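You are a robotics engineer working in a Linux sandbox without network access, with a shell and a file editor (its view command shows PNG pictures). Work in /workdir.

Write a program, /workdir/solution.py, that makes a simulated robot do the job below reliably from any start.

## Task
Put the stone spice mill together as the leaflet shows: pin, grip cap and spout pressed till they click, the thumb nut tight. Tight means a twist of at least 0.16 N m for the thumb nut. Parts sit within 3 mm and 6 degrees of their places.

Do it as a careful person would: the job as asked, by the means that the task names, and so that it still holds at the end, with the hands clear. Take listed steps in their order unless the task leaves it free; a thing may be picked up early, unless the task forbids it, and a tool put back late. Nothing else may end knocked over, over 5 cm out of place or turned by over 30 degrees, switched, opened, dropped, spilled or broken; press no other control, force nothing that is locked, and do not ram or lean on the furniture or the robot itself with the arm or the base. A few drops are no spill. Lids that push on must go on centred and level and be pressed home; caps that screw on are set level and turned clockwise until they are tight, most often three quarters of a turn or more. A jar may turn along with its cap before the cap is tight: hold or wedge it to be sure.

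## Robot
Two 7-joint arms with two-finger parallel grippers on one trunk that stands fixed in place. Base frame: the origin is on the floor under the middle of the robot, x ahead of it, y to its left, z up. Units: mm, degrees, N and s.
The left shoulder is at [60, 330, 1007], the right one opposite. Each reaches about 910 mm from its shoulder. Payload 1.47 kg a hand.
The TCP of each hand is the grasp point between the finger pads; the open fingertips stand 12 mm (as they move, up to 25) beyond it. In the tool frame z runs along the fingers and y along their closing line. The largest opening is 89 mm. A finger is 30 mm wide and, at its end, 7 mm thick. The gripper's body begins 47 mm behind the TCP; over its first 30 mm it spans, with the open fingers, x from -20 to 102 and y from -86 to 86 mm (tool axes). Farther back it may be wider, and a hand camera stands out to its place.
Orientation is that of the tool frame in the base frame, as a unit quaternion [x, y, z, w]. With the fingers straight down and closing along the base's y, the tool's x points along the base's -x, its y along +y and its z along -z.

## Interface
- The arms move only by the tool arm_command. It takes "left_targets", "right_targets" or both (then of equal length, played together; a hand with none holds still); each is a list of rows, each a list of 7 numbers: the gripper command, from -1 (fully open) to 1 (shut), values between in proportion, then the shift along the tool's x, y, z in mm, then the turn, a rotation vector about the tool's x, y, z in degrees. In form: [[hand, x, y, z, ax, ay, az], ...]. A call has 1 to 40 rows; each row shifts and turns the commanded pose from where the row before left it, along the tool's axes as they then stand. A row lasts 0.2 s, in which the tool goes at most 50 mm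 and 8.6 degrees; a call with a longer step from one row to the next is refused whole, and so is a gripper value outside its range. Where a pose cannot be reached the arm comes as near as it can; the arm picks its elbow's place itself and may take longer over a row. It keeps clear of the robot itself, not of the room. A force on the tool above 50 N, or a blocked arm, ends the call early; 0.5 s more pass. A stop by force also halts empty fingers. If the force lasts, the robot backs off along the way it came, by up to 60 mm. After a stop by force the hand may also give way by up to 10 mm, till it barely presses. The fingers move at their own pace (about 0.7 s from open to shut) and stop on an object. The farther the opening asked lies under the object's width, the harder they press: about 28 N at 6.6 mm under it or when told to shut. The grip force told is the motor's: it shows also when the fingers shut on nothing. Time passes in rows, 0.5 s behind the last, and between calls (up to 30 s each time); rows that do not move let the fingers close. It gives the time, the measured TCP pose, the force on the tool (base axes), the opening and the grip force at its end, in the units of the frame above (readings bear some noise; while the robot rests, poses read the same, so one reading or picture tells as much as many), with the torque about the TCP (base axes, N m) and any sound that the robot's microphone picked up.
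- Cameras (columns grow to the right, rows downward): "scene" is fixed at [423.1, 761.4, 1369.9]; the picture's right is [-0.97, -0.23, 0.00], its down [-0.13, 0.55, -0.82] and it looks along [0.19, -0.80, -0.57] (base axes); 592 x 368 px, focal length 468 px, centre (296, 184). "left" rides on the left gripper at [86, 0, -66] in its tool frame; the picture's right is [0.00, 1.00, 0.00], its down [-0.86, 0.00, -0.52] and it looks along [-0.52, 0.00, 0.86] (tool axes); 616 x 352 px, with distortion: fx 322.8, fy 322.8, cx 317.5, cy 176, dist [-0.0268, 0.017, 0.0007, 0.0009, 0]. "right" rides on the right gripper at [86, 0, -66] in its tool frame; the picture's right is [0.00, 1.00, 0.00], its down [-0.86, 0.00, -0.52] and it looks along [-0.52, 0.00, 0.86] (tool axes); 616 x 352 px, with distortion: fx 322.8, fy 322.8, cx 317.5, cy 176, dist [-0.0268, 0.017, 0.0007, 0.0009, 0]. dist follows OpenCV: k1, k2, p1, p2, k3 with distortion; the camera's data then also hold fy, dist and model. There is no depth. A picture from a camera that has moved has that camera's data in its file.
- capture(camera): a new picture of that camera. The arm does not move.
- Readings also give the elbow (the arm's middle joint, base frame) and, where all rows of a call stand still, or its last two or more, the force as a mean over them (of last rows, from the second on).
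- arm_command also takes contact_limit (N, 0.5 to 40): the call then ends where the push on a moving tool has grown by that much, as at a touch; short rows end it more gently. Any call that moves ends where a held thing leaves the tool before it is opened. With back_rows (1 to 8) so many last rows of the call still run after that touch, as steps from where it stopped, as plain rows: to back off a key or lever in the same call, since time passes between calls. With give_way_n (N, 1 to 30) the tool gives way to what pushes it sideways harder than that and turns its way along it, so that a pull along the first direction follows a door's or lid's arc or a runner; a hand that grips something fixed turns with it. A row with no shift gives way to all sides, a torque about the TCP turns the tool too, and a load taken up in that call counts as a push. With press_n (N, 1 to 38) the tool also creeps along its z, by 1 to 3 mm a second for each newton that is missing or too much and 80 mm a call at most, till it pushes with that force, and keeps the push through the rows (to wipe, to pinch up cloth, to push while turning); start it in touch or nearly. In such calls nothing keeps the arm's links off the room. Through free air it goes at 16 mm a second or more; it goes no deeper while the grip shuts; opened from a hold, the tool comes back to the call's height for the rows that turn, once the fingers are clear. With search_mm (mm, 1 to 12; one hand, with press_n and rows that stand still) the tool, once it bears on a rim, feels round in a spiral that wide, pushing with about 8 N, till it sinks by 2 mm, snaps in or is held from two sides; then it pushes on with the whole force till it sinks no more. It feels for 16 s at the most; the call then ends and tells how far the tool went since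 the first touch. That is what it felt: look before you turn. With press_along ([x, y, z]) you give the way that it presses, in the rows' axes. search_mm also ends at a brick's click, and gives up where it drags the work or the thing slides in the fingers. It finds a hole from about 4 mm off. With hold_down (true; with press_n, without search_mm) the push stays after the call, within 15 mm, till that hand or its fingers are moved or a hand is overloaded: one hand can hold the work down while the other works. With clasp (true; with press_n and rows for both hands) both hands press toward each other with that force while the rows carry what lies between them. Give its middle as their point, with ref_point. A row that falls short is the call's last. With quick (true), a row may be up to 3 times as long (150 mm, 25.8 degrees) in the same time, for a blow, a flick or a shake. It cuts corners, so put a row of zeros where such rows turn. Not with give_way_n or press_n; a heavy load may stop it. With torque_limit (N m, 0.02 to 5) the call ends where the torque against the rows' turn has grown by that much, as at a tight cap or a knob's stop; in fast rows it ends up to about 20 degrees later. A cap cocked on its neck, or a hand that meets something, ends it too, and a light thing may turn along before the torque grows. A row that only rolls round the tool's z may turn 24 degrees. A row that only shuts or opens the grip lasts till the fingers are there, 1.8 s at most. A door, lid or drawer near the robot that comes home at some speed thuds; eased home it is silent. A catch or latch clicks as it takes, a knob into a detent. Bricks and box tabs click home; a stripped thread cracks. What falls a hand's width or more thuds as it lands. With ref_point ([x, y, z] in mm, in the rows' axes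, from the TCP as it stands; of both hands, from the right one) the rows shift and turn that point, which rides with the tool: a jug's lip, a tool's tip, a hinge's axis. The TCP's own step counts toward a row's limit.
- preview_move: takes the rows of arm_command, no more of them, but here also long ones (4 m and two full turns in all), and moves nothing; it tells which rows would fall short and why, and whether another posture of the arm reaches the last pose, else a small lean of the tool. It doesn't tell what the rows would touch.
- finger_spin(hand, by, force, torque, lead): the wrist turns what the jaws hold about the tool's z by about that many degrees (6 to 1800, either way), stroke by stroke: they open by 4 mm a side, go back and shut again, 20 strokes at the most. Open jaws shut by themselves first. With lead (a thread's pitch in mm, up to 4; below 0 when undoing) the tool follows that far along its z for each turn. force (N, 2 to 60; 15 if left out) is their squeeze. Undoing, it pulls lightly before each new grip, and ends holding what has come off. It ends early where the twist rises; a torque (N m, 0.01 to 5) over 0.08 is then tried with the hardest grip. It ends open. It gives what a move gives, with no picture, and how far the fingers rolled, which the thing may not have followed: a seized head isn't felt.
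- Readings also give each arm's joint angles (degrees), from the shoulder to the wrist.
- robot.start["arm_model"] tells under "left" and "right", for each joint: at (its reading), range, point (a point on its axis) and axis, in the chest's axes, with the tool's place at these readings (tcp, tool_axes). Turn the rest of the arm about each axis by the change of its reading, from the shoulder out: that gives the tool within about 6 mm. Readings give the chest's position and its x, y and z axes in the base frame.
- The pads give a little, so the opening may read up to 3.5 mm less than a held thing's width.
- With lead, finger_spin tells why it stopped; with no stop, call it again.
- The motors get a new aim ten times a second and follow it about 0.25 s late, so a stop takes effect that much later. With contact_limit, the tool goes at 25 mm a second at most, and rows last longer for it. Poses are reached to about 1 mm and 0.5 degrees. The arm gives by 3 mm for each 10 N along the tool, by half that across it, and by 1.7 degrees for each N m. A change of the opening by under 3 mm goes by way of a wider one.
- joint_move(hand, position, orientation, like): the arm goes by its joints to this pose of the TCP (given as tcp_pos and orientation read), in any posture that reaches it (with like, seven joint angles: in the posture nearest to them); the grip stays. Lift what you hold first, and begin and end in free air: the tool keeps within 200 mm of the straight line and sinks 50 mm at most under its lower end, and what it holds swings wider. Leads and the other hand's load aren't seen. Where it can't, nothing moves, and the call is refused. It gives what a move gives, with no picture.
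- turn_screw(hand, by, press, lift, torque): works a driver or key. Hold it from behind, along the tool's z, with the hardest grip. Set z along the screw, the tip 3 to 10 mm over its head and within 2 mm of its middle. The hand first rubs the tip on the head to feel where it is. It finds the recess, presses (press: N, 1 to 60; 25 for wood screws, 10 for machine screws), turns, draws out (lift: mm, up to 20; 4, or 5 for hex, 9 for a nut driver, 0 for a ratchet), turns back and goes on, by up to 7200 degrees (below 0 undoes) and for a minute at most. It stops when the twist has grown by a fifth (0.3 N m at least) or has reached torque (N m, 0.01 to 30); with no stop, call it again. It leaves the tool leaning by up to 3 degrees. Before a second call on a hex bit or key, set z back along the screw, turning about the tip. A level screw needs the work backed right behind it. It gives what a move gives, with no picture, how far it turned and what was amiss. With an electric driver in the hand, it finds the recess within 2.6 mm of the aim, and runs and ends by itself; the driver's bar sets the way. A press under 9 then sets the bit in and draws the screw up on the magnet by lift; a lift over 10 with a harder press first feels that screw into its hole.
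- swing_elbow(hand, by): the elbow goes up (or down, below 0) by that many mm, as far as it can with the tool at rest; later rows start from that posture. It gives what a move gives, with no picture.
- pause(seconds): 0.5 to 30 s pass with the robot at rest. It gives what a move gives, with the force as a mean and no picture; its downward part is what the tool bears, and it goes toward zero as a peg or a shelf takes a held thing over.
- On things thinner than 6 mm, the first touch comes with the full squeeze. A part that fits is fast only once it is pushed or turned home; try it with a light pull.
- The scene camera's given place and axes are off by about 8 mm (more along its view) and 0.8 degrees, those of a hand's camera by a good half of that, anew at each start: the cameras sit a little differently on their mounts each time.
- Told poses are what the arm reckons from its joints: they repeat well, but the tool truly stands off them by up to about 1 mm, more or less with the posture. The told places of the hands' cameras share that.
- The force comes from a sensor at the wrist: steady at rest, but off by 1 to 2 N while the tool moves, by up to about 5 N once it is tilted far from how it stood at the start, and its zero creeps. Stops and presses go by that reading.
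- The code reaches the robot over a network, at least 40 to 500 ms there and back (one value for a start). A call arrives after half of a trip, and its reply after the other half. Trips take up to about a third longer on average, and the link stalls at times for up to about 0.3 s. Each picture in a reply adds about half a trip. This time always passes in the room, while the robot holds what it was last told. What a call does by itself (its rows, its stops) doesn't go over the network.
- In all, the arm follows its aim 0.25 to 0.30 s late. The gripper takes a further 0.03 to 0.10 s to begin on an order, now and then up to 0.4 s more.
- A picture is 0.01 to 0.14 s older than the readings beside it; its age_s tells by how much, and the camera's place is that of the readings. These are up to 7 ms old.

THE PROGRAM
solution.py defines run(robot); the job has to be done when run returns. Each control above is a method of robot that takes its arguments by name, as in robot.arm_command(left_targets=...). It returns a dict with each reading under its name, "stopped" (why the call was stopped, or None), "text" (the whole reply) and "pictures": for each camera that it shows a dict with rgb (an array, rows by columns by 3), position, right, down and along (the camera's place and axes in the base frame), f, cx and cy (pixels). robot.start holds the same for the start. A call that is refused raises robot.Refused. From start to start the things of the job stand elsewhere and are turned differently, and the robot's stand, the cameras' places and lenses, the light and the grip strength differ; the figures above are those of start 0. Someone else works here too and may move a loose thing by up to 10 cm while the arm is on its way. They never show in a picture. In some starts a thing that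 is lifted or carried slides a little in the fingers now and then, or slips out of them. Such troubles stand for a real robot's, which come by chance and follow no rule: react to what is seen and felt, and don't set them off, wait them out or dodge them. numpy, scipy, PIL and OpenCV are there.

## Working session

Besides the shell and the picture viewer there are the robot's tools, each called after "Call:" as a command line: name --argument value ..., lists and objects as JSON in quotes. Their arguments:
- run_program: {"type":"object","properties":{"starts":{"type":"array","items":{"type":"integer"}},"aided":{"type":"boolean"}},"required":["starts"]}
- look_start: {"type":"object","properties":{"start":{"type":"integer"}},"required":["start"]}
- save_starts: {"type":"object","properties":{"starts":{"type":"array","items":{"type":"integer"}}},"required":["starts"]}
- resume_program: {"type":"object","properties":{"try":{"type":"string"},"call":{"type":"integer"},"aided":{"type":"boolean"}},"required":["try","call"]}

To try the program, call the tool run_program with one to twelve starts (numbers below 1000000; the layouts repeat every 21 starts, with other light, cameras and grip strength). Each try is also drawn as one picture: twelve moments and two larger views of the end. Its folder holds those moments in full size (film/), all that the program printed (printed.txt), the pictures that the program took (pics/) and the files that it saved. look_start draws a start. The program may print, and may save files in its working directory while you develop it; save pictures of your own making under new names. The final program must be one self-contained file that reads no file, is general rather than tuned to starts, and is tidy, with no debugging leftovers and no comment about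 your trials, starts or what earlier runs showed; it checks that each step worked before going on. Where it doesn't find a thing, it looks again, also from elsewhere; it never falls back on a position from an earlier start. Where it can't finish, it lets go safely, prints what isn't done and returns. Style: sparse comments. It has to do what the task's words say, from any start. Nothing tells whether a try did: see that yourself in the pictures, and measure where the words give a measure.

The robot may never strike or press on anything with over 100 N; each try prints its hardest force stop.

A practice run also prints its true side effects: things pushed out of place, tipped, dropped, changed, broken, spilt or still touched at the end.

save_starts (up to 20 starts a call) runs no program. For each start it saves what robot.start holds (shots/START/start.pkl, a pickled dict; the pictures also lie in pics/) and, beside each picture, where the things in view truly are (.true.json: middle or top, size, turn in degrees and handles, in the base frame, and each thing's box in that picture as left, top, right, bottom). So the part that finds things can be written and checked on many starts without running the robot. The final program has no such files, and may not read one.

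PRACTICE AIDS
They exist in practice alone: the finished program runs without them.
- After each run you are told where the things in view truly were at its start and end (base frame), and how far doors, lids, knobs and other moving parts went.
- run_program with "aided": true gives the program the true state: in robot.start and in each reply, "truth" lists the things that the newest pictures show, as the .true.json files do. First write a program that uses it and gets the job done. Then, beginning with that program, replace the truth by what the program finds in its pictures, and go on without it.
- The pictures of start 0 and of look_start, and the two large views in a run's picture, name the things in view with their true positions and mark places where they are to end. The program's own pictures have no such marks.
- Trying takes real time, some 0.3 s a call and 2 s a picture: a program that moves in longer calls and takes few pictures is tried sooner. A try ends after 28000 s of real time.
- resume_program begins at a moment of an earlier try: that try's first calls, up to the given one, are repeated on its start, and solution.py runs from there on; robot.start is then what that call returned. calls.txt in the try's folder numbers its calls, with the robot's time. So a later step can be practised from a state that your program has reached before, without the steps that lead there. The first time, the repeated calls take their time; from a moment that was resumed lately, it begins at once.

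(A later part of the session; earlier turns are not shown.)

Call:
run_program --starts '[0,2,3,4,5,6,9,11,12,14]' --aided true

```text
start 0: the program ran to its end; ended at 623 s after 169 calls; force stops 0; side effects: none; picture: runs/017_start0/film.png
truly, at the start (base frame, mm): spice mill base middle [702.0, 44.0, 782.0], turned -90.0 degrees; top millstone middle [710.0, 286.0, 778.0], turned -61.0 degrees; brass spacer middle [597.0, 203.0, 738.0], turned -29.0 degrees; drive bar middle [597.0, 285.0, 740.0], turned -95.0 degrees; steel washer middle [720.0, -215.0, 745.0], turned -90.0 degrees; leather washer middle [655.0, -215.0, 745.0], turned -90.0 degrees; mill grip middle [557.0, 272.0, 757.0], turned -90.0 degrees; flour cup middle [866.0, -224.0, 748.0], turned 73.0 degrees; flour sieve middle [691.0, -140.0, 740.0], turned -67.0 degrees; pivot pin middle [790.0, -215.0, 773.0], turned 180.0 degrees; thumb nut middle [559.0, -160.0, 739.0], turned -78.0 degrees; grip cap middle [579.0, -41.0, 739.0], turned -124.0 degrees; flour spout middle [574.0, -238.0, 739.0], turned 33.0 degrees; kulfi stick middle [556.0, 464.0, 798.0], turned -90.0 degrees; parts rest middle [715.0, -215.0, 743.0], turned 180.0 degrees; kulfi stick middle [556.0, 500.0, 798.0], turned -90.0 degrees
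truly, at the end (base frame, mm): spice mill base middle [702.0, 44.0, 782.0], turned -90.0 degrees; top millstone middle [702.0, 79.0, 882.0], turned -90.0 degrees; brass spacer middle [702.0, 79.0, 842.0], turned -38.0 degrees; drive bar middle [702.0, 79.0, 860.0], turned -90.0 degrees; steel washer middle [702.0, 80.0, 872.0], turned 67.0 degrees; leather washer middle [625.0, -214.0, 737.0], turned 169.0 degrees; mill grip middle [557.0, 272.0, 757.0], turned -90.0 degrees; flour cup middle [866.0, -224.0, 748.0], turned 73.0 degrees; flour sieve middle [691.0, -140.0, 740.0], turned -67.0 degrees; thumb nut middle [702.0, 79.0, 884.0], turned -140.0 degrees; grip cap middle [579.0, -41.0, 739.0], turned -124.0 degrees; flour spout middle [574.0, -238.0, 739.0], turned 33.0 degrees
thumb nut: the thumb nut has been moved
leather washer: the leather washer slipped out of the fingers
leather washer: no hand can take the leather washer to its place
leather washer: no hand can take the leather washer to its place
leather washer: no hand can take the leather washer to its place
leather washer: no hand can take the leather washer to its place
leather washer: no hand can take the leather washer to its place
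leather washer: no hand can take the leather washer to its place
leather washer: no hand can take the leather washer to its place
leather washer: no hand can take the leather washer to its place
Stopped: the leather washer could not be fitted.
Not done: leather washer, mill grip, grip cap, flour cup, flour sieve, flour spout.

start 2: the program ran to its end; ended at 619 s after 221 calls; force stops 0; side effects: none; picture: runs/017_start2/film.png
truly, at the start (base frame, mm): spice mill base middle [696.0, 65.0, 782.0], turned -92.0 degrees; top millstone middle [760.0, 288.0, 778.0], turned -73.0 degrees; brass spacer middle [600.0, 222.0, 738.0], turned 70.0 degrees; drive bar middle [603.0, 296.0, 740.0], turned 2.0 degrees; steel washer middle [721.0, -222.0, 745.0], turned -90.0 degrees; leather washer middle [656.0, -222.0, 745.0], turned -90.0 degrees; mill grip middle [625.0, 359.0, 757.0], turned 128.0 degrees; flour cup middle [569.0, -117.0, 748.0], turned 43.0 degrees; flour sieve middle [684.0, -116.0, 740.0], turned -96.0 degrees; pivot pin middle [791.0, -222.0, 773.0], turned 180.0 degrees; thumb nut middle [768.0, -113.0, 739.0], turned 97.0 degrees; grip cap middle [546.0, 157.0, 739.0], turned -33.0 degrees; flour spout middle [546.0, -10.0, 739.0], turned -20.0 degrees; kulfi stick middle [556.0, 464.0, 798.0], turned -90.0 degrees; kulfi stick middle [556.0, 500.0, 798.0], turned -90.0 degrees
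truly, at the end (base frame, mm): spice mill base middle [696.0, 66.0, 782.0], turned -92.0 degrees; top millstone middle [697.0, 101.0, 882.0], turned -92.0 degrees; drive bar middle [697.0, 101.0, 860.0], turned 88.0 degrees; steel washer middle [697.0, 101.0, 872.0], turned 68.0 degrees; leather washer middle [653.0, 103.0, 862.0], turned -145.0 degrees; mill grip middle [652.0, 103.0, 892.0], turned 110.0 degrees; flour cup middle [693.0, -18.0, 766.0], turned 87.0 degrees; flour sieve middle [694.0, -18.0, 787.0], turned -32.0 degrees; thumb nut middle [697.0, 101.0, 884.0], turned 1.0 degrees; grip cap middle [653.0, 102.0, 931.0], turned -35.0 degrees; flour spout middle [695.0, 10.0, 821.0], turned -91.0 degrees; kulfi stick middle [556.0, 464.0, 798.0], turned -90.0 degrees; kulfi stick middle [556.0, 500.0, 798.0], turned -90.0 degrees; kulfi stick middle [556.0, 536.0, 798.0], turned -90.0 degrees; kulfi stick middle [556.0, 572.0, 798.0], turned -90.0 degrees; kulfi stick middle [556.0, 608.0, 798.0], turned -90.0 degrees
flour sieve: the flour sieve has been moved
The mill is assembled.

start 3: the program ran to its end; ended at 177 s after 64 calls; force stops 0; side effects: none; picture: runs/017_start3/film.png
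truly, at the start (base frame, mm): spice mill base middle [715.0, 66.0, 782.0], turned -129.0 degrees; top millstone middle [891.0, 225.0, 778.0], turned -128.0 degrees; brass spacer middle [679.0, 264.0, 738.0], turned -68.0 degrees; drive bar middle [779.0, 267.0, 740.0], turned -143.0 degrees; steel washer middle [518.0, -138.0, 745.0], turned -134.0 degrees; leather washer middle [471.0, -93.0, 745.0], turned -134.0 degrees; mill grip middle [563.0, 118.0, 757.0], turned 168.0 degrees; flour cup middle [562.0, -57.0, 748.0], turned -103.0 degrees; flour sieve middle [496.0, 80.0, 740.0], turned 120.0 degrees; pivot pin middle [568.0, -187.0, 773.0], turned 136.0 degrees; thumb nut middle [583.0, 177.0, 739.0], turned -146.0 degrees; grip cap middle [801.0, 360.0, 739.0], turned 145.0 degrees; flour spout middle [681.0, -236.0, 739.0], turned -148.0 degrees; parts rest middle [514.0, -135.0, 743.0], turned 136.0 degrees
truly, at the end (base frame, mm): spice mill base middle [715.0, 66.0, 782.0], turned -129.0 degrees; top millstone middle [870.0, 232.0, 778.0], turned -123.0 degrees; brass spacer middle [737.0, 94.0, 842.0], turned -91.0 degrees; drive bar middle [779.0, 267.0, 740.0], turned -143.0 degrees; steel washer middle [518.0, -138.0, 745.0], turned -134.0 degrees; leather washer middle [471.0, -93.0, 745.0], turned -134.0 degrees; mill grip middle [563.0, 118.0, 757.0], turned 168.0 degrees; flour cup middle [562.0, -57.0, 748.0], turned -103.0 degrees; flour sieve middle [496.0, 80.0, 740.0], turned 120.0 degrees; pivot pin middle [737.0, 93.0, 850.0], turned 157.0 degrees; thumb nut middle [583.0, 177.0, 739.0], turned -146.0 degrees; grip cap middle [801.0, 360.0, 739.0], turned 145.0 degrees; flour spout middle [681.0, -236.0, 739.0], turned -148.0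 degrees; parts rest middle [514.0, -135.0, 743.0], turned 136.0 degrees
top stone: the top stone slipped out of the fingers
top stone: the top stone has been moved
top stone: no hand can take the top stone to its place
top stone: no hand can take the top stone to its place
top stone: no hand can take the top stone to its place
top stone: no hand can take the top stone to its place
top stone: no hand can take the top stone to its place
top stone: no hand can take the top stone to its place
top stone: no hand can take the top stone to its place
Stopped: the top stone could not be fitted.
Not done: top stone, drive bar, steel washer, thumb nut, leather washer, mill grip, grip cap, flour cup, flour sieve, flour spout.

start 4: the program ran to its end; ended at 766 s after 259 calls; force stops 0; side effects: none; picture: runs/017_start4/film.png
truly, at the start (base frame, mm): spice mill base middle [734.0, -6.0, 782.0], turned -91.0 degrees; top millstone middle [737.0, 297.0, 778.0], turned 139.0 degrees; brass spacer middle [662.0, 151.0, 738.0], turned 62.0 degrees; drive bar middle [594.0, 346.0, 740.0], turned 180.0 degrees; steel washer middle [669.0, -277.0, 745.0], turned -96.0 degrees; leather washer middle [604.0, -270.0, 745.0], turned -96.0 degrees; mill grip middle [606.0, 131.0, 757.0], turned 53.0 degrees; flour cup middle [547.0, 60.0, 748.0], turned 19.0 degrees; flour sieve middle [566.0, -94.0, 740.0], turned -77.0 degrees; pivot pin middle [739.0, -285.0, 773.0], turned 174.0 degrees; thumb nut middle [523.0, -210.0, 739.0], turned -9.0 degrees; grip cap middle [622.0, 219.0, 739.0], turned 117.0 degrees; flour spout middle [593.0, -182.0, 739.0], turned -11.0 degrees; kulfi stick middle [556.0, 414.0, 798.0], turned -90.0 degrees; kulfi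 stick middle [556.0, 450.0, 798.0], turned -90.0 degrees; kulfi stick middle [556.0, 486.0, 798.0], turned -90.0 degrees
truly, at the end (base frame, mm): spice mill base middle [734.0, -5.0, 782.0], turned -91.0 degrees; top millstone middle [734.0, 30.0, 882.0], turned -91.0 degrees; drive bar middle [734.0, 30.0, 860.0], turned 89.0 degrees; steel washer middle [735.0, 30.0, 872.0], turned 68.0 degrees; leather washer middle [690.0, 30.0, 862.0], turned -127.0 degrees; mill grip middle [690.0, 30.0, 892.0], turned 37.0 degrees; flour cup middle [734.0, -88.0, 766.0], turned 48.0 degrees; flour sieve middle [734.0, -89.0, 787.0], turned -41.0 degrees; thumb nut middle [735.0, 30.0, 884.0], turned -96.0 degrees; grip cap middle [690.0, 31.0, 931.0], turned 100.0 degrees; flour spout middle [734.0, -61.0, 821.0], turned -90.0 degrees; kulfi stick middle [558.0, 415.0, 797.0], turned -88.0 degrees; kulfi stick middle [554.0, 451.0, 797.0], turned -90.0 degrees; stick holder middle [554.0, 525.0, 744.0], turned -90.0 degrees; green mould lid middle [665.0, 425.0, 739.0], turned 180.0 degrees
flour sieve: the flour sieve has been moved
The mill is assembled.

start 5: the program ran to its end; ended at 960 s after 396 calls; force stops 0; side effects: chakki tip on the floor; picture: runs/017_start5/film.png
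truly, at the start (base frame, mm): spice mill base middle [714.0, 62.0, 782.0], turned -89.0 degrees; top millstone middle [757.0, 280.0, 778.0], turned -77.0 degrees; brass spacer middle [551.0, 249.0, 738.0], turned -170.0 degrees; drive bar middle [553.0, 137.0, 740.0], turned -45.0 degrees; steel washer middle [743.0, -217.0, 745.0], turned -89.0 degrees; leather washer middle [678.0, -219.0, 745.0], turned -89.0 degrees; mill grip middle [606.0, 291.0, 757.0], turned 33.0 degrees; flour cup middle [786.0, -128.0, 748.0], turned -123.0 degrees; flour sieve middle [680.0, -121.0, 740.0], turned 53.0 degrees; pivot pin middle [813.0, -215.0, 773.0], turned -179.0 degrees; thumb nut middle [544.0, 1.0, 739.0], turned -26.0 degrees; grip cap middle [537.0, 304.0, 739.0], turned -24.0 degrees; flour spout middle [547.0, -75.0, 739.0], turned -12.0 degrees; kulfi stick middle [556.0, 464.0, 798.0], turned -90.0 degrees; kulfi stick middle [556.0, 500.0, 798.0], turned -90.0 degrees; parts rest middle [738.0, -217.0, 743.0], turned -179.0 degrees
truly, at the end (base frame, mm): spice mill base middle [714.0, 63.0, 782.0], turned -89.0 degrees; top millstone middle [713.0, 97.0, 882.0], turned -89.0 degrees; drive bar middle [713.0, 97.0, 860.0], turned -88.0 degrees; steel washer middle [713.0, 98.0, 872.0], turned 68.0 degrees; leather washer middle [670.0, 96.0, 862.0], turned -122.0 degrees; mill grip middle [668.0, 96.0, 892.0], turned 4.0 degrees; flour cup middle [786.0, -128.0, 748.0], turned -123.0 degrees; flour sieve middle [680.0, -121.0, 740.0], turned 53.0 degrees; thumb nut middle [713.0, 98.0, 884.0], turned -73.0 degrees; flour spout middle [547.0, -75.0, 739.0], turned -12.0 degrees; green mould lid middle [665.0, 475.0, 739.0], turned 180.0 degrees
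grip cap: the grip cap slipped out of the fingers
grip cap: the grip cap is not in sight
grip cap: the grip cap is not in sight
grip cap: the grip cap is not in sight
grip cap: the grip cap is not in sight
grip cap: the grip cap is not in sight
grip cap: the grip cap is not in sight
grip cap: the grip cap is not in sight
grip cap: the grip cap is not in sight
grip cap: the grip cap is not in sight
Stopped: the grip cap could not be fitted.
Not done: grip cap, flour cup, flour sieve, flour spout.

start 6: the program ran to its end; ended at 610 s after 228 calls; force stops 0; side effects: none; picture: runs/017_start6/film.png
truly, at the start (base frame, mm): spice mill base middle [705.0, 15.0, 782.0], turned -91.0 degrees; top millstone middle [678.0, 308.0, 778.0], turned 99.0 degrees; brass spacer middle [774.0, 176.0, 738.0], turned -178.0 degrees; drive bar middle [674.0, 188.0, 740.0], turned -107.0 degrees; steel washer middle [704.0, -276.0, 745.0], turned -86.0 degrees; leather washer middle [639.0, -281.0, 745.0], turned -86.0 degrees; mill grip middle [525.0, 35.0, 757.0], turned -108.0 degrees; flour cup middle [748.0, -188.0, 748.0], turned 110.0 degrees; flour sieve middle [633.0, -171.0, 740.0], turned 167.0 degrees; pivot pin middle [774.0, -271.0, 773.0], turned -176.0 degrees; thumb nut middle [559.0, -35.0, 739.0], turned -153.0 degrees; grip cap middle [576.0, 141.0, 739.0], turned -157.0 degrees; flour spout middle [551.0, -204.0, 739.0], turned -89.0 degrees; kulfi stick middle [556.0, 414.0, 798.0], turned -90.0 degrees; kulfi stick middle [556.0, 450.0, 798.0], turned -90.0 degrees; kulfi stick middle [556.0, 486.0, 798.0], turned -90.0 degrees
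truly, at the end (base frame, mm): spice mill base middle [705.0, 15.0, 782.0], turned -91.0 degrees; top millstone middle [705.0, 50.0, 882.0], turned -90.0 degrees; drive bar middle [705.0, 50.0, 860.0], turned -90.0 degrees; steel washer middle [705.0, 50.0, 872.0], turned 49.0 degrees; leather washer middle [660.0, 50.0, 862.0], turned -138.0 degrees; mill grip middle [660.0, 50.0, 892.0], turned -127.0 degrees; flour cup middle [704.0, -69.0, 766.0], turned 169.0 degrees; flour sieve middle [704.0, -69.0, 787.0], turned -133.0 degrees; thumb nut middle [705.0, 50.0, 884.0], turned 131.0 degrees; grip cap middle [661.0, 50.0, 931.0], turned -172.0 degrees; flour spout middle [704.0, -40.0, 821.0], turned -91.0 degrees; green mould lid middle [665.0, 425.0, 739.0], turned 180.0 degrees; orange mould lid middle [665.0, 505.0, 739.0], turned 180.0 degrees
The mill is assembled.

start 9: the program ran to its end; ended at 639 s after 216 calls; force stops 0; side effects: none; picture: runs/017_start9/film.png
truly, at the start (base frame, mm): spice mill base middle [685.0, 59.0, 782.0], turned -90.0 degrees; top millstone middle [721.0, 295.0, 778.0], turned -67.0 degrees; brass spacer middle [567.0, 210.0, 738.0], turned 11.0 degrees; drive bar middle [607.0, 311.0, 740.0], turned -72.0 degrees; steel washer middle [720.0, -230.0, 745.0], turned -93.0 degrees; leather washer middle [655.0, -226.0, 745.0], turned -93.0 degrees; mill grip middle [534.0, 163.0, 757.0], turned 97.0 degrees; flour cup middle [869.0, -211.0, 748.0], turned -72.0 degrees; flour sieve middle [728.0, -129.0, 740.0], turned -70.0 degrees; pivot pin middle [790.0, -233.0, 773.0], turned 177.0 degrees; thumb nut middle [543.0, -30.0, 739.0], turned -108.0 degrees; grip cap middle [554.0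, 293.0, 739.0], turned 10.0 degrees; flour spout middle [552.0, -160.0, 739.0], turned 100.0 degrees; kulfi stick middle [556.0, 464.0, 798.0], turned -90.0 degrees; kulfi stick middle [556.0, 500.0, 798.0], turned -90.0 degrees
truly, at the end (base frame, mm): spice mill base middle [685.0, 59.0, 782.0], turned -90.0 degrees; top millstone middle [685.0, 93.0, 882.0], turned -89.0 degrees; drive bar middle [685.0, 94.0, 860.0], turned -89.0 degrees; steel washer middle [684.0, 94.0, 872.0], turned 66.0 degrees; leather washer middle [641.0, 93.0, 862.0], turned -143.0 degrees; mill grip middle [641.0, 93.0, 892.0], turned 98.0 degrees; flour cup middle [686.0, -24.0, 766.0], turned -11.0 degrees; flour sieve middle [685.0, -24.0, 787.0], turned -10.0 degrees; thumb nut middle [685.0, 94.0, 884.0], turned 147.0 degrees; grip cap middle [641.0, 93.0, 931.0], turned -19.0 degrees; flour spout middle [685.0, 4.0, 821.0], turned -89.0 degrees; kulfi stick middle [556.0, 464.0, 798.0], turned -90.0 degrees; kulfi stick middle [556.0, 500.0, 798.0], turned -90.0 degrees; kulfi stick middle [556.0, 536.0, 798.0], turned -90.0 degrees; kulfi stick middle [556.0, 572.0, 798.0], turned -90.0 degrees; kulfi stick middle [556.0, 608.0, 798.0], turned -90.0 degrees
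The mill is assembled.

start 11: the program ran to its end; ended at 171 s after 47 calls; force stops 0; side effects: none; picture: runs/017_start11/film.png
truly, at the start (base frame, mm): spice mill base middle [702.0, -108.0, 782.0], turned -92.0 degrees; top millstone middle [721.0, 136.0, 778.0], turned -61.0 degrees; brass spacer middle [594.0, 197.0, 738.0], turned 120.0 degrees; drive bar middle [572.0, 107.0, 740.0], turned 131.0 degrees; steel washer middle [737.0, -351.0, 745.0], turned -101.0 degrees; leather washer middle [673.0, -339.0, 745.0], turned -101.0 degrees; mill grip middle [580.0, 41.0, 757.0], turned -85.0 degrees; flour cup middle [543.0, -98.0, 748.0], turned -116.0 degrees; flour sieve middle [561.0, -386.0, 740.0], turned -101.0 degrees; pivot pin middle [806.0, -364.0, 773.0], turned 169.0 degrees; thumb nut middle [704.0, -277.0, 739.0], turned -175.0 degrees; grip cap middle [525.0, 196.0, 739.0], turned 17.0 degrees; flour spout middle [568.0, -295.0, 739.0], turned 9.0 degrees; kulfi stick middle [556.0, 314.0, 798.0], turned -90.0 degrees; kulfi stick middle [556.0, 350.0, 798.0], turned -90.0 degrees
truly, at the end (base frame, mm): spice mill base middle [702.0, -108.0, 782.0], turned -92.0 degrees; top millstone middle [721.0, 136.0, 778.0], turned -61.0 degrees; brass spacer middle [594.0, 197.0, 738.0], turned 120.0 degrees; drive bar middle [572.0, 107.0, 740.0], turned 131.0 degrees; steel washer middle [737.0, -351.0, 745.0], turned -101.0 degrees; leather washer middle [673.0, -339.0, 745.0], turned -101.0 degrees; mill grip middle [580.0, 41.0, 757.0], turned -85.0 degrees; flour cup middle [543.0, -98.0, 748.0], turned -116.0 degrees; flour sieve middle [561.0, -386.0, 740.0], turned -101.0 degrees; pivot pin middle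 [703.0, -73.0, 850.0], turned -162.0 degrees; thumb nut middle [704.0, -277.0, 739.0], turned -175.0 degrees; grip cap middle [525.0, 196.0, 739.0], turned 17.0 degrees; flour spout middle [568.0, -295.0, 739.0], turned 9.0 degrees; kulfi stick middle [556.0, 386.0, 798.0], turned -90.0 degrees; kulfi stick middle [556.0, 422.0, 798.0], turned -90.0 degrees; kulfi stick middle [556.0, 350.0, 798.0], turned -90.0 degrees
brass spacer: no hand can take the brass spacer to its place
brass spacer: no hand can take the brass spacer to its place
brass spacer: no hand can take the brass spacer to its place
brass spacer: no hand can take the brass spacer to its place
brass spacer: no hand can take the brass spacer to its place
brass spacer: no hand can take the brass spacer to its place
brass spacer: no hand can take the brass spacer to its place
brass spacer: no hand can take the brass spacer to its place
brass spacer: no hand can take the brass spacer to its place
brass spacer: no hand can take the brass spacer to its place
Stopped: the brass spacer could not be fitted.
Not done: brass spacer, top stone, drive bar, steel washer, thumb nut, leather washer, mill grip, grip cap, flour cup, flour sieve, flour spout.

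start 12: the program ran to its end; ended at 668 s after 219 calls; force stops 0; side effects: none; picture: runs/017_start12/film.png
truly, at the start (base frame, mm): spice mill base middle [699.0, 44.0, 782.0], turned -92.0 degrees; top millstone middle [709.0, 260.0, 778.0], turned -87.0 degrees; brass spacer middle [539.0, 148.0, 738.0], turned 146.0 degrees; drive bar middle [527.0, 336.0, 740.0], turned 101.0 degrees; steel washer middle [750.0, -223.0, 745.0], turned -85.0 degrees; leather washer middle [685.0, -228.0, 745.0], turned -85.0 degrees; mill grip middle [601.0, 237.0, 757.0], turned -104.0 degrees; flour cup middle [771.0, -138.0, 748.0], turned -17.0 degrees; flour sieve middle [670.0, -150.0, 740.0], turned -90.0 degrees; pivot pin middle [820.0, -217.0, 773.0], turned -175.0 degrees; thumb nut middle [543.0, 99.0, 739.0], turned -158.0 degrees; grip cap middle [546.0, -25.0, 739.0], turned 66.0 degrees; flour spout middle [587.0, -140.0, 739.0], turned 144.0 degrees; kulfi stick middle [556.0, 464.0, 798.0], turned -90.0 degrees; kulfi stick middle [556.0, 500.0, 798.0], turned -90.0 degrees; kulfi stick middle [556.0, 536.0, 798.0], turned -90.0 degrees
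truly, at the end (base frame, mm): spice mill base middle [699.0, 45.0, 782.0], turned -92.0 degrees; top millstone middle [700.0, 80.0, 882.0], turned -92.0 degrees; drive bar middle [700.0, 80.0, 860.0], turned 88.0 degrees; leather washer middle [656.0, 81.0, 862.0], turned -135.0 degrees; mill grip middle [657.0, 82.0, 892.0], turned -106.0 degrees; flour cup middle [696.0, -39.0, 766.0], turned 37.0 degrees; flour sieve middle [637.0, -150.0, 749.0], turned -85.0 degrees; thumb nut middle [700.0, 80.0, 884.0], turned 128.0 degrees; grip cap middle [656.0, 81.0, 931.0], turned 79.0 degrees; flour spout middle [587.0, -139.0, 739.0], turned 144.0 degrees; kulfi stick middle [556.0, 464.0, 798.0], turned -90.0 degrees; kulfi stick middle [556.0, 500.0, 798.0], turned -90.0 degrees; kulfi stick middle [556.0, 536.0, 798.0], turned -90.0 degrees; kulfi stick middle [556.0, 572.0, 798.0], turned -90.0 degrees; kulfi stick middle [556.0, 608.0, 798.0], turned -90.0 degrees; stick holder middle [554.0, 575.0, 744.0], turned -90.0 degrees
flour sieve: the flour sieve slipped out of the fingers
flour sieve: the flour sieve is not where it should be
flour sieve: the flour sieve is not where it should be
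flour sieve: no hand can take the flour sieve to its place
flour sieve: no hand can take the flour sieve to its place
flour sieve: no hand can take the flour sieve to its place
flour sieve: no hand can take the flour sieve to its place
Stopped: the flour sieve could not be fitted.
Not done: flour sieve, flour spout.

start 14: the program ran to its end; ended at 680 s after 226 calls; force stops 0; side effects: none; picture: runs/017_start14/film.png
truly, at the start (base frame, mm): spice mill base middle [702.0, 21.0, 782.0], turned -84.0 degrees; top millstone middle [764.0, 306.0, 778.0], turned -178.0 degrees; brass spacer middle [775.0, 192.0, 738.0], turned -3.0 degrees; drive bar middle [540.0, -99.0, 740.0], turned -132.0 degrees; steel washer middle [675.0, -273.0, 745.0], turned -93.0 degrees; leather washer middle [610.0, -270.0, 745.0], turned -93.0 degrees; mill grip middle [580.0, 215.0, 757.0], turned 42.0 degrees; flour cup middle [757.0, -167.0, 748.0], turned 33.0 degrees; flour sieve middle [660.0, -164.0, 740.0], turned 100.0 degrees; pivot pin middle [745.0, -276.0, 773.0], turned 177.0 degrees; thumb nut middle [539.0, 43.0, 739.0], turned 151.0 degrees; grip cap middle [645.0, 184.0, 739.0], turned -166.0 degrees; flour spout middle [529.0, -170.0, 739.0], turned 166.0 degrees; kulfi stick middle [556.0, 414.0, 798.0], turned -90.0 degrees; kulfi stick middle [556.0, 450.0, 798.0], turned -90.0 degrees; kulfi stick middle [556.0, 486.0, 798.0], turned -90.0 degrees
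truly, at the end (base frame, mm): spice mill base middle [701.0, 21.0, 782.0], turned -84.0 degrees; top millstone middle [698.0, 56.0, 882.0], turned -84.0 degrees; drive bar middle [698.0, 56.0, 860.0], turned -84.0 degrees; steel washer middle [698.0, 55.0, 872.0], turned -152.0 degrees; leather washer middle [654.0, 52.0, 862.0], turned -139.0 degrees; mill grip middle [654.0, 51.0, 892.0], turned 44.0 degrees; flour cup middle [708.0, -63.0, 766.0], turned 100.0 degrees; flour sieve middle [708.0, -64.0, 787.0], turned 164.0 degrees; thumb nut middle [698.0, 55.0, 884.0], turned 87.0 degrees; grip cap middle [654.0, 51.0, 931.0], turned -176.0 degrees; flour spout middle [707.0, -35.0, 821.0], turned -84.0 degrees; stick holder middle [554.0, 525.0, 744.0], turned -90.0 degrees; green mould lid middle [665.0, 425.0, 739.0], turned 180.0 degrees
drive bar: the drive bar is not where it should be
The mill is assembled.
```

```bash
cd /workdir/runs; for s in 0 3 5 12; do echo == $s; n=$(grep -n "slipped out" 017_start$s/trace.txt | head -1 | cut -d: -f1); sed -n "$((n-5)),$((n+3))p" 017_start$s/trace.txt | cut -c1-420; done; for s in 0 9 19 5; do n=$(grep -n "slipped out" 012_start$s/trace.txt | head -1 | cut -d: -f1); [ -n "$n" ] && echo == 12/$s && sed -n "$((n-3)),$((n))p" 012_start$s/trace.txt | cut -c1-420; done
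```

```text
== 0
#154 521.4 r n9 {'contact_limit': 5} p[ 655.6 -213.9  768. ] hd60 ln21 miss1.2 F[ 0.  -0.6 -0.2] T[ 0.09 -0.03  0.01] w40.2 g0.1 q[1, 36, 8, 107, 27, 27, -76] []
#155 523.5 r n3 {} p[ 655.7 -214.   768.4] hd60 ln21 miss0.7 F[ 0.2 -0.6 -0.1] T[0.09 0.   0.02] w24.8 g27.7 q[1, 36, 8, 107, 27, 27, -76] []
##  shut 24.8 [ 0.2  0.5 -0.1] [ 0.2 -0.6 -0.1]
#156 525.5 r n5 {} p[ 656.  -214.1  789.9] hd60 ln21 miss1.0 F[-0.2 -0.7 -0.2] T[ 0.11 -0.05  0.  ] w24.8 g27.2 q[1, 33, 8, 107, 26, 30, -75] []
#157 528.4 r n23 {} p[ 655.5 -216.   966.5] hd60 ln21 miss342.5 F[-0.4 -1.   1.6] T[ 0.08 -0.04  0.01] w0.0 g21.0 q[1, 17, 5, 100, 20, 52, -65] ['stopped in row 9 (right hand): the held thing left the tool; the commanded pose is now the measured one']
## TROUBLE leather the leather washer slipped out of the fingers 
#158 530.4 r n5 {} p[ 654.8 -214.6  989.6] hd60 ln21 miss1.9 F[-0.3 -0.5 -0.2] T[ 0.08 -0.07 -0.01] w0.0 g21.0 q[1, 16, 5, 98, 19, 55, -64] []
#159 534.2 r n14 {} p[ 597.9 -287.2 1030.2] hd11 ln31 miss1.1 F[-1.6  1.  -1. ] T[-0.11 -0.3  -0.1 ] w88.5 g0.1 q[0, -8, 4, 127, 8, 30, -13] []
## find leather 0.56 [ 624.5 -213.4  730.6] 0 None
== 3
#46 139.4 l n21 {'contact_limit': 5} p[852.5 250.6 795.5] hd36 ln35 miss1.2 F[0.  0.3 0.3] T[-0.05  0.01 -0.01] w21.6 g0.2 q[14, 67, -7, 51, -30, 42, 68] []
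#47 141.1 l n3 {} p[852.6 250.1 795.8] hd36 ln35 miss1.0 F[ 0.9 -1.1  0.5] T[-0.06  0.06 -0.04] w7.6 g27.8 q[14, 67, -7, 51, -30, 42, 68] []
##  shut 7.6 [ 1.  -0.3  0.1] [ 0.9 -1.1  0.5]
#48 143.5 l n5 {} p[852.2 249.5 818.2] hd36 ln35 miss1.5 F[ 0.   0.1 -6.7] T[ 0.14  0.25 -0.01] w7.6 g27.7 q[13, 65, -4, 51, -33, 44, 68] []
#49 145.9 l n22 {} p[846.2 252.1 971. ] hd36 ln35 miss199.1 F[ 0.9  1.6 -2.3] T[-0.09  0.01 -0.05] w0.0 g22.7 q[13, 55, -2, 44, -28, 59, 58] ['stopped in row 9 (left hand): the held thing left the tool; the commanded pose is now the measured one']
## TROUBLE stone the top stone slipped out of the fingers 
#50 148.2 l n4 {} p[846.7 250.8 996.1] hd36 ln35 miss6.7 F[0.2 0.2 0. ] T[-0.04  0.02  0.  ] w0.0 g22.7 q[13, 56, -2, 39, -27, 62, 56] []
#51 151.0 l n11 {} p[ 769.3  199.6 1029.7] hd-6 ln31 miss1.6 F[-0.1  0.2  0.1] T[-0.03 -0.01  0.  ] w88.8 g0.2 q[-2, 28, 17, 82, -16, 41, 15] []
## find stone 0.53 [868.3 233.  730.1] 0 None
== 5
#182 561.4 l n11 {'contact_limit': 5} p[538.3 303.9 761.4] hd-0 ln21 miss0.9 F[ 0.5  0.4 -0.4] T[-0.07  0.04 -0.01] w36.5 g0.0 q[7, 19, -4, 144, -6, -4, 9] []
#183 563.0 l n3 {} p[538.2 303.8 761.4] hd-0 ln21 miss0.5 F[ 0.4  0.2 -0.2] T[-0.05  0.04  0.  ] w21.7 g28.1 q[6, 19, -4, 144, -6, -4, 9] []
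##  shut 21.7 [ 0.4 -0.   0.2] [ 0.4  0.2 -0.2]
#184 564.8 l n5 {} p[538.1 303.2 782.7] hd-0 ln21 miss1.2 F[ 0.6  0.  -0.3] T[-0.01  0.04  0.01] w21.7 g28.0 q[6, 14, -4, 144, -6, 0, 9] []
#185 567.6 l n22 {} p[537.3 303.2 973.3] hd-0 ln21 miss274.0 F[0.3 0.6 0.1] T[-0.13  0.04 -0.02] w0.0 g21.1 q[5, -12, -1, 136, -2, 34, 5] ['heard: thud, thud', 'stopped in row 10 (left hand): the held thing left the tool; the commanded pose is now the measured one']
## TROUBLE cap the grip cap slipped out of the fingers 
#186 569.4 l n4 {} p[537.4 303.9 988.6] hd0 ln21 miss1.8 F[ 0.5  0.3 -0.3] T[-0.06  0.04  0.  ] w0.0 g20.4 q[5, -13, -1, 135, -2, 37, 5] []
#187 571.8 l n8 {} p[ 464.1  247.  1028.9] hd-3 ln31 miss1.5 F[ 0.8  0.5 -0.3] T[-0.09  0.06 -0.02] w88.7 g0.1 q[7, -34, 6, 149, -3, 34, 12] []
## find cap 0 None None None
== 12
#198 548.6 r n10 {'contact_limit': 5} p[ 672.2 -148.4  760.4] hd15 ln14 miss1.2 F[ 0.8 -0.4 -0.1] T[0.08 0.14 0.05] w69.7 g0.1 q[5, 41, 13, 100, -17, 27, 13] []
#199 550.2 r n3 {} p[ 672.3 -148.5  760.6] hd15 ln14 miss0.7 F[ 0.8 -0.3  0.1] T[0.06 0.15 0.06] w54.4 g28.2 q[5, 41, 13, 100, -17, 27, 13] []
##  shut 54.4 [ 0.1  0.2 -0.5] [ 0.8 -0.3  0.1]
#200 551.8 r n5 {} p[ 672.5 -148.8  782.8] hd15 ln14 miss0.8 F[ 0.6 -0.1 -0.7] T[0.06 0.1  0.04] w54.4 g27.6 q[4, 38, 14, 100, -16, 29, 12] []
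#201 554.7 r n18 {} p[687.2 -81.4 861.6] hd50 ln14 miss75.1 F[ 0.3 -0.1 -0.8] T[0.08 0.06 0.02] w0.0 g20.6 q[-1, 41, 28, 85, -15, 46, -22] ['heard: thud', 'stopped in row 11 (right hand): the held thing left the tool; the commanded pose is now the measured one']
## TROUBLE sieve the flour sieve slipped out of the fingers 
#202 557.2 r n10 {} p[687.6 -81.3 951.4] hd50 ln14 miss0.5 F[ 0.5 -0.1 -0.1] T[0.04 0.08 0.03] w0.0 g20.4 q[-1, 36, 30, 78, -12, 58, -22] []
#203 560.3 r n12 {} p[ 644.  -163.4 1028.6] hd22 ln31 miss1.1 F[ 1.3  0.  -0.4] T[0.06 0.18 0.05] w88.7 g0.0 q[-12, 5, 28, 114, 2, 31, -8] []
## find sieve 0.47 [ 638.2 -148.5  729.3] 0 None
== 12/0
##  shut 59.8 [-0.6  0.1  0.7] [-0.2 -0.3  0.3]
#62 196.6 l n5 {} p[597.3 285.5 786.9] hd-4 ln7 miss1.0 F[ 0.  -0.5 -0.1] T[0.07 0.01 0.01] w59.8 g27.5 q[-28, 29, 34, 118, -28, 34, 20] []
#63 201.0 l n25 {} p[661.7 159.4 994.6] hd-2 ln6 miss104.2 F[-0.1 -2.5 -1.5] T[0.28 0.   0.02] w0.0 g22.4 q[-14, 32, 43, 79, -24, 72, 27] ['heard: thud', 'stopped in row 17 (left hand): the held thing left the tool; the commanded pose is now the measured one']
## TROUBLE bar the drive bar slipped out of the fingers
== 12/5
##  held cup [-0.  0. -0.] 0.7 true[-0.1 -0.6  0.6]
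##  mill [-0.4  0.  -0.6] -0.0 0.49
#224 719.9 r n14 {'contact_limit': 5} p[716.8 -18.8 811.4] hd76 ln21 miss7.4 F[ 0.6 -0.4  0. ] T[0.02 0.08 0.03] w0.0 g22.7 q[-8, 65, 50, 66, -34, 52, -42] ['stopped in row 10 (right hand): the held thing left the tool; the commanded pose is now the measured one']
## TROUBLE cup the flour cup slipped out of the fingers
```

```bash
cd /workdir/runs; cat 017_start6/log.txt | cut -c1-170 | sed -n '15,200p' | grep -v " mill \[" 
```

```text
42s #22 p9 plan pin 1.4 (('right', 0, 21, 0), -5) None
76s #24 p10  pick pin [ 0.4 -0.4  0. ] 0.0 0.47 true[-0.7 -0.7 -0.6]
82s #26 p10  shut 9.9 [0.1 0.4 0.4] [0.  0.2 0. ]
90s #29 p11  held pin [-0.   0.  -1.8] 0.23 0.22 true[-1.  -0.3 -0.7] xy[0.1 0.2] 0.24
95s #30 p11  down pin [0.7 0.6 0.8] [-0.3  0.1 -0.3] True
97s #32 p12  placed pin [-0.   0.  -0.2] 0.47 true[ 0.3 -0.1  0.3]
97s #32 p12 plan spacer 5.9 (('left', 0, 21, 0), -48) None
109s #36 p13  pick spacer [ 0.9 -0.9  0. ] 0.0 0.67 true[-1.2 -0.2 -0.6]
114s #38 p13  shut 18.2 [ 0.2 -0.   0.1] [ 0.   0.  -0.3]
119s #41 p14  held spacer [-0.   0.   0.3] 0.28 0.27 true[-1.5 -0.8 -0.7] xy[-0.3  0.1] 0.29
126s #42 p14  down spacer [ 0.3 -0.5  0.6] [-0.9  0.6  3. ] False
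129s #44 p15  placed spacer [-0.   0.  -1.3] 0.7 true[-1.3 -0.9 -0.2]
129s #44 p15 plan stone 3.1 (('left', 0, 14, 0), 100) None
135s #46 p16  pick stone [0.3 0.6 0. ] -0.4 0.73 true[-0.4 -1.2 -0.6] yaw0.2
141s #48 p16  shut 8.0 [-0.1  0.1 -0.8] [-2.6 -0.4  0.6]
153s #53 p17  held stone [ -0.1   0.  -19.6] 0.16 0.09 true[ -2.    1.5 -28. ] yaw2.8 tilt1 xy[-6.5 -6.7] 0.15
158s #54 p17  down stone [ 1.1  0.2 26.8] [ 0.6 -0.2 -5.4] False
158s #55 p18  stone [-2.49  0.09] 2.2 0.78 true[-0.2 -1.3  0.3] yaw0.4
160s #57 p19  stone [ 0.12 -0.65] 0.3 0.79 true[-0.4 -0.9  0.3] yaw0.5
162s #59 p20  stone [ 0.13 -0.33] 0.6 0.79 true[-0.7 -0.7  0.3] yaw0.2
166s #61 p21  stone [-0.22 -0.78] 0.4 0.78 true[-0.4 -1.1 -0.2] yaw0.2
169s #63 p22  pick stone [-0.2 -0.1  0. ] -0.2 0.79 true[-0.3 -1.  -0.2] yaw0.4
175s #65 p22  shut 8.0 [ 0.1  0.6 -0.6] [ 1.4 -0.1  0.4]
175s #66 p23  stone [ 0.1 -1.8] 0.4 0.79 true[-0.1 -0.9 -0.2] yaw0.3
177s #68 p24  stone [ 0.28 -0.18] 0.4 0.79 true[-0.8 -0.8  0.2] yaw0.3
180s #70 p25  stone [-0.17 -0.33] 0.7 0.79 true[-0.6 -0.8 -0.1] yaw0.1
180s #70 p25 plan bar 12.1 (('left', 0, 35, 180), -94) None
185s #72 p26  pick bar [-0. -0.  0.] 0.6 0.66 true[-0.5 -0.6 -0.6] yaw-1.2
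188s #74 p26  shut 15.2 [ 0.3 -0.3  0.1] [ 0.   0.2 -0.1]
195s #77 p27  held bar [ 0.   0.  -1.7] 0.67 0.53 true[-0.3 -0.2 -0.7] yaw-0.6 xy[ 0.1 -0.2] 0.62
195s #77 p27  stone [-0.17 -0.33] 0.7 0 true[-0.8 -0.6 -0.2] yaw-0.0
200s #78 p27  down bar [-0.1  0.6  0.3] [ 0.9 -0.3  1. ] False
203s #80 p28  placed bar [-0.1  0.  -0.9] 0.78 true[-0.7 -0.8 -0.1] yaw-1.0
203s #80 p28 plan steel 8.4 (('right', 0, 42, 0), -50) None
214s #83 p29  pick steel [ 0.2 -0.6  0. ] 0.0 0.52 true[-0.5 -0.  -0.6]
218s #85 p29  shut 25.8 [ 0.1 -0.1 -0.3] [ 0.8  0.3 -0.1]
226s #88 p30  held steel [ 0.   0.  -5.8] 0.23 0.25 true[-0.6 -0.6 -0.4] xy[-0.   0.2] 0.27
231s #89 p30  down steel [-0.4 -0.1  0.6] [-0.9 -0.2  2.8] False
233s #91 p31  placed steel [-0.1  0.1  2.1] 0.74 true[-0.2 -0.3  0. ]
233s #91 p31 plan nut 0.7 (('right', 0, 21, 0), -1) None
248s #95 p32  pick nut [-0.1  0.5  0. ] 0.0 0.59 true[-0.8 -0.5 -0.6]
252s #97 p32  shut 28.1 [0.3 0.3 0.3] [0.  0.1 0.2]
259s #100 p33  held nut [-0.   0.  -0.6] 0.48 0.47 true[ 0.1 -0.6 -0.5] tilt1 xy[-0.   0.4] 0.48
264s #101 p33  down nut [0.5 0.  1.4] [0.2 0.2 0.9] False
266s #103 p34  placed nut [-0.   0.   0.6] 0.58 true[ 0.3 -0.4  0.2]
266s #103 p34 strokes left 12 47 -53
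282s #108 p35  stroke 100 False 27.4 [-1.  -0.4  0.2] [-0.01  0.03  0.  ]
290s #110 p35  stroke 200 False 28.1 [-1.  -0.4 -0.2] [ 0.01 -0.07  0.  ]
297s #112 p35  stroke 300 False 27.7 [ 1.8 -2.   1.2] [-0.03  0.01  0.01]
304s #114 p35  stroke 400 False 27.4 [ 2.2 -2.5 -0.1] [ 0.02  0.   -0.01]
311s #116 p35  stroke 500 False 28.1 [ 2.9 -3.3  0.3] [-0.01 -0.08  0.03]
318s #118 p35  stroke 599 False 28.1 [ 1.3 -2.3  0.1] [ 0.   -0.05  0.02]
325s #120 p35  stroke 699 False 27.0 [ 1.3 -2.   0.4] [ 0.02 -0.05  0.  ]
332s #122 p35  stroke 799 False 28.1 [ 1.1 -2.6  0.5] [-0.01 -0.05  0.01]
338s #124 p35  stroke 898 False 28.1 [ 1.5 -2.   0.5] [ 0.02 -0.05  0.02]
345s #126 p35  stroke 998 False 27.0 [ 1.3 -2.2  0.2] [-0.03 -0.01 -0.02]
352s #128 p35  stroke 1097 False 28.1 [ 1.2 -3.   0.1] [-0.02 -0.04  0.02]
359s #130 p35  stroke 1197 False 28.1 [-0.9 -1.2  0.2] [-0.01  0.01  0.01]
366s #132 p35  stroke 1296 False 27.4 [ 2.2 -2.2  1. ] [ 0.03 -0.04  0.03]
372s #134 p35  stroke 1395 False 28.1 [-0.1 -1.3  0.5] [-0.04  0.02  0.01]
379s #136 p35  stroke 1495 False 28.1 [-1.3 -0.5  0.7] [ 0.03 -0.01  0.  ]
386s #138 p35  stroke 1594 False 27.4 [-1.  -0.4  0.6] [ 0.01  0.05 -0.01]
393s #140 p35  stroke 1693 False 27.7 [-0.4 -0.4  0.8] [-0.01 -0.02  0.01]
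400s #142 p35  stroke 1792 False 28.1 [ 0.8 -0.4  0.5] [ 0.05 -0.02  0.  ]
406s #144 p35  stroke 1891 False 27.4 [-1.1 -0.9  0.6] [0.03 0.   0.01]
413s #146 p35  stroke 1990 False 27.7 [-0.7 -0.9  1.1] [-0.02  0.04  0.  ]
419s #148 p35  stroke 2089 False 28.1 [-0.9 -0.4  0.7] [0.02 0.   0.  ]
426s #150 p35  stroke 2186 True 27.4 [-0.4 -0.5  0.6] [ 0.02 -0.02  0.  ]
434s #153 p35  tighten True 31.0 27.4 [0.3 0.4 0.7] [-0.01 -0.01 -0.03]
435s #154 p35  tighten True 34.8 27.4 [0.4 0.3 0.8] [ 0.03  0.05 -0.02]
436s #155 p35  tighten True 38.5 27.4 [0.2 0.1 0.8] [ 0.    0.03 -0.03]
437s #156 p35  tighten True 46.1 27.0 [0.2 0.4 0.3] [-0.03 -0.01 -0.04]
438s #157 p35  tighten True 48.5 27.0 [0.2 0.3 0.5] [-0.02  0.   -0.02]
439s #158 p35  tighten True 51.5 27.4 [-0.3 -0.1  0.7] [-0.02 -0.02 -0.03]
439s #158 p35  stroke 2237 True 27.4 [-0.3 -0.1  0.7] [-0.02 -0.02 -0.03]
443s #161 p36  fast True true[-1.1 -0.7 -7.4]
443s #161 p36 plan leather 6.5 (('right', 0, 21, 0), 55) None
453s #164 p37  pick leather [0.4 0.  0. ] 0.0 0.53 true[-0.9 -1.  -0.6]
457s #166 p37  shut 25.5 [-0.  -0.2 -0.3] [-0.5  0.4  0.9]
464s #169 p38  held leather [-0.  0. -0.] 0.44 0.44 true[-1.3 -1.  -1.1] tilt1 xy[-0.2  0.2] 0.47
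464s #169 p38  on bar -0.3 0.48 true[-0.1 -0.7  0. ] yaw0.2
471s #170 p38  down leather [ 1.3 -0.2 -0.7] [0.7 0.6 0.3] False
474s #172 p39  placed leather [ 0.  -0.  -1.8] 0.44 true[ 0.1 -0.5 -0.2]
474s #172 p39 plan grip 0.4 (('right', 0, 21, 0), 7) None
479s #174 p40  pick grip [-0.3  0.7  0. ] 0.0 0.66 true[-0.1 -0.7 -0.6]
484s #176 p40  shut 20.5 [ 0.3  0.6 -0.3] [0.2 0.7 0.8]
490s #179 p41  held grip [-0.  -0.   0.1] 0.37 0.35 true[-1.2 -0.6 -0.5] xy[-0.3  0. ] 0.39
490s #179 p41  on bar -0.7 0.51 true[ 0.1 -0.2 -0.2] yaw0.3
496s #180 p41  down grip [0.9 0.6 0.6] [-0.8 -0.3  4.2] False
500s #182 p42  placed grip [ 0.1 -0.  -0.8] 0.61 true[ 0.1 -0.4 -0.4]
500s #182 p42 plan cap 2.7 (('left', 0, 21, 0), 5) None
510s #185 p43  pick cap [0.4 0.  0. ] 0.0 0.87 true[-0.4 -0.3 -0.6]
514s #187 p43  shut 22.0 [-0.  -0.6  0.5] [-0.1  0.2  0.6]
520s #190 p44  held cap [0.  0.  0.1] 0.82 0.81 true[-0.4 -0.7 -0.8] xy[-0.   0.1] 0.82
520s #190 p44  on bar -0.6 0.49 true[-0.7 -0.8 -0.7] yaw-0.1
524s #191 p44  down cap [-0.2 -0.3  1.3] [0.6 0.  1.7] False
526s #192 p44  pressed 12 [ 0.2 -0.2  0.1] [-0.5  0.1 10.9] True
528s #194 p45  placed cap [ 0.  -0.1 -1.6] 0.71 true[ 0.4 -1.1 -0.5]
528s #194 p45 plan cup 1.9 (('right', 0, 21, 0), 3) None
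543s #198 p46  pick cup [ 0.8 -0.6  0. ] 0.0 0.61 true[-0.5 -0.4 -0.6]
548s #200 p46  shut 51.7 [-0.   0.2  0.1] [-0.1  0.9  0.7]
553s #203 p47  held cup [-0.1 -0.1 -0.7] 0.61 0.54 true[-0.2 -1.4 -0.3] xy[-0.1 -0. ] 0.55
557s #204 p47  down cup [ 0.1 -0.   1.4] [-0.1  0.7  0.9] False
559s #206 p48  placed cup [-0.2 -0.   0.6] 0.62 true[-0.3 -0.   0.6]
559s #206 p48 plan sieve 0.6 (('right', 0, 14, 0), -1) None
565s #208 p49  pick sieve [ 0.8 -0.8  0. ] 0.0 0.44 true[-0.8  0.1 -0.6]
570s #210 p49  shut 56.2 [ 0.4 -0.2  0.2] [0.3 0.4 0.3]
575s #213 p50  held sieve [-0.  -0.1 -1.1] 0.51 0.34 true[-0.6 -1.2 -0.3] xy[0.4 0.2] 0.39
575s #213 p50  on cup [-0.2 -0.2  0. ] 0.04 true[0.2 0.2 0.7]
580s #214 p50  down sieve [1.  0.5 0.8] [-0.6  0.6  0.9] False
582s #216 p51  placed sieve [ 0.2 -0.  -0.4] 0.51 true[ 0.  -1.1  0.4]
582s #216 p51 plan spout 6.0 (('right', 6, 21, 180), 79) None
586s #218 p52  pick spout [-0.4 -0.5  0. ] -0.2 0.55 true[ 0.1 -0.1 -0.6] yaw0.6
590s #220 p52  shut 38.0 [ 0.3 -0.4  0.5] [-0.3  0.2  0.8]
596s #223 p53  held spout [-0.   0.1  1.2] 0.24 0.18 true[-0.3 -0.1 -0.2] yaw0.0 xy[-0.4  0.3] 0.23
600s #224 p53  down spout [ 0.  -1.   1.5] [-0.2  0.2  0.5] True
603s #226 p54  placed spout [ 0.  -0.   0.8] 0.52 true[-0.3 -0.2  0.7] yaw-0.1
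```

```bash
cd /workdir/dev; export OMP_NUM_THREADS=1; for s in 0 3 12; do grep -A9 "slipped out" ../runs/017_start$s/log.txt | cut -c1-150; done; grep "find\|survey" ../runs/017_start11/log.txt | cut -c1-250; grep -B3 -A6 TROUBLE ../runs/017_start14/log.txt | cut -c1-150
```

```text
528s #157 p33 TROUBLE leather the leather washer slipped out of the fingers 
534s #160 p34 find leather 0.56 [ 624.5 -213.4  730.6] 0 None
534s #160 p34 plan leather inf None None
534s #160 p34 TROUBLE leather no hand can take the leather washer to its place 
546s #161 p34 plan leather inf None None
546s #161 p34 TROUBLE leather no hand can take the leather washer to its place 
557s #162 p34 plan leather inf None None
557s #162 p34 TROUBLE leather no hand can take the leather washer to its place 
568s #163 p34 plan leather inf None None
568s #163 p34 TROUBLE leather no hand can take the leather washer to its place 
146s #49 p16 TROUBLE stone the top stone slipped out of the fingers 
151s #52 p17 find stone 0.53 [868.3 233.  730.1] 0 None
151s #52 p17 plan stone 4.4 (('left', 0, 28, 180), -3) None
156s #54 p18  pick stone [-9.8 -8.6  0. ] 5.1 0.18 true[11.4  7.7 -0.1] yaw58.4
156s #54 p18 find stone 0.42 [870.2 233.3 730.1] 0 None
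156s #54 p18 TROUBLE stone the top stone has been moved 
162s #56 p18 plan stone inf None None
162s #56 p18 TROUBLE stone no hand can take the top stone to its place 
164s #57 p18 plan stone inf None None
164s #57 p18 TROUBLE stone no hand can take the top stone to its place 
555s #201 p43 TROUBLE sieve the flour sieve slipped out of the fingers 
560s #204 p44 find sieve 0.47 [ 638.2 -148.5  729.3] 0 None
560s #204 p44 plan sieve 0.5 (('right', 0, 14, 0), -2) None
564s #206 p45  pick sieve [-5.5 -1.9  0. ] 0.0 0.13 true[ 4.3  0.3 -6.3] tilt26
564s #206 p45 find sieve 0.2 [ 635.2 -152.5  729.3] 0 None
564s #206 p45 TROUBLE sieve the flour sieve is not where it should be 
571s #209 p46 find sieve 0.44 [ 637.3 -146.8  729.3] 0 None
571s #209 p46 plan sieve 0.5 (('right', 0, 14, 0), -3) None
575s #211 p47  pick sieve [-4.8 -3.3  0. ] 0.0 0.12 true[ 4.5  0.1 -6.3] tilt26
575s #211 p47 find sieve 0.19 [ 635.3 -152.3  729.3] 0 None
42s #22 p9 find stone 0.48 [720.9 136.2 730.6] 0 None
42s #22 p9 find rest 0.72 [ 731.8 -348.   730.6] 0 None
42s #22 p9 find cup 0.54 [542.5 -96.5 730.6] 0 None
42s #22 p9 find sieve 0.56 [ 560.3 -383.7  730.6] 0 None
42s #22 p9 find spout 0.4 [ 568.1 -293.2  730.6] 0 None
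42s #22 p9 find bar 0.7 [571.6 107.7 730.6] 0 None
42s #22 p9 find grip 0.78 [579.7  42.3 730.6] 0 None
42s #22 p9 find cap 0.7 [525.2 196.1 730.6] 0 None
42s #22 p9 find nut 0.31 [594.8 200.9 730.6] 0 None
42s #22 p9 find spacer 0.28 [ 694.9 -276.6  740.3] 90 None
42s #22 p9 find pin 0.9 [ 805.8 -362.6  735.6] 0 rest
42s #22 p9 find steel 0.89 [ 736.7 -349.2  743.6] 0 rest
42s #22 p9 find leather 1.45 [ 673.1 -336.3  743.6] 0 rest
76s #24 p10 find spacer 0.46 [ 584.4 -287.7  740.3] 90 None
76s #24 p10 survey 730.6 {'base': 1.4, 'stone': 0.8, 'cup': 1.7, 'sieve': 2.4, 'spout': 1.9, 'bar': 1.0, 'grip': 1.5, 'cap': 0.6, 'nut': 490.2, 'pin': 1.5, 'steel': 1.9, 'leather': 2.7, 'spacer': 484.9}
187s #61 p22 plan bar 8.7 (('left', 1, 7, 270), -1) None
195s #63 p23  pick bar [-1.  -0.2  0. ] -0.5 0.71 true[-1.9 -1.1  0.2] yaw0.7
201s #65 p23  shut 0.0 [-0.7  0.2 -0.5] [-0.5  0.4 -0.2]
201s #65 p23 TROUBLE bar the drive bar is not where it should be 
213s #69 p24 find bar 0.79 [ 590.2 -133.4  729.8] 0 None
213s #69 p24 plan bar 12.8 (('right', 0, 35, 0), 30) None
217s #71 p25  pick bar [-0.4 -0.7  0. ] -0.1 0.74 true[ 0.2 -1.   0.2] yaw0.3
222s #73 p25  shut 15.1 [-0.4 -0.2 -0. ] [-0.5 -1.   0.7]
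230s #76 p26  held bar [-0.  -0.  -0.4] 0.52 0.49 true[ 0.3 -1.  -0.2] yaw0.4 tilt1 xy[-0.1  0.1] 0.55
230s #76 p26  mill [-0.2 -0.4 -0.3] 0.1 0.83 true[ 0.6 -1.6  1.1] yaw0.3
```

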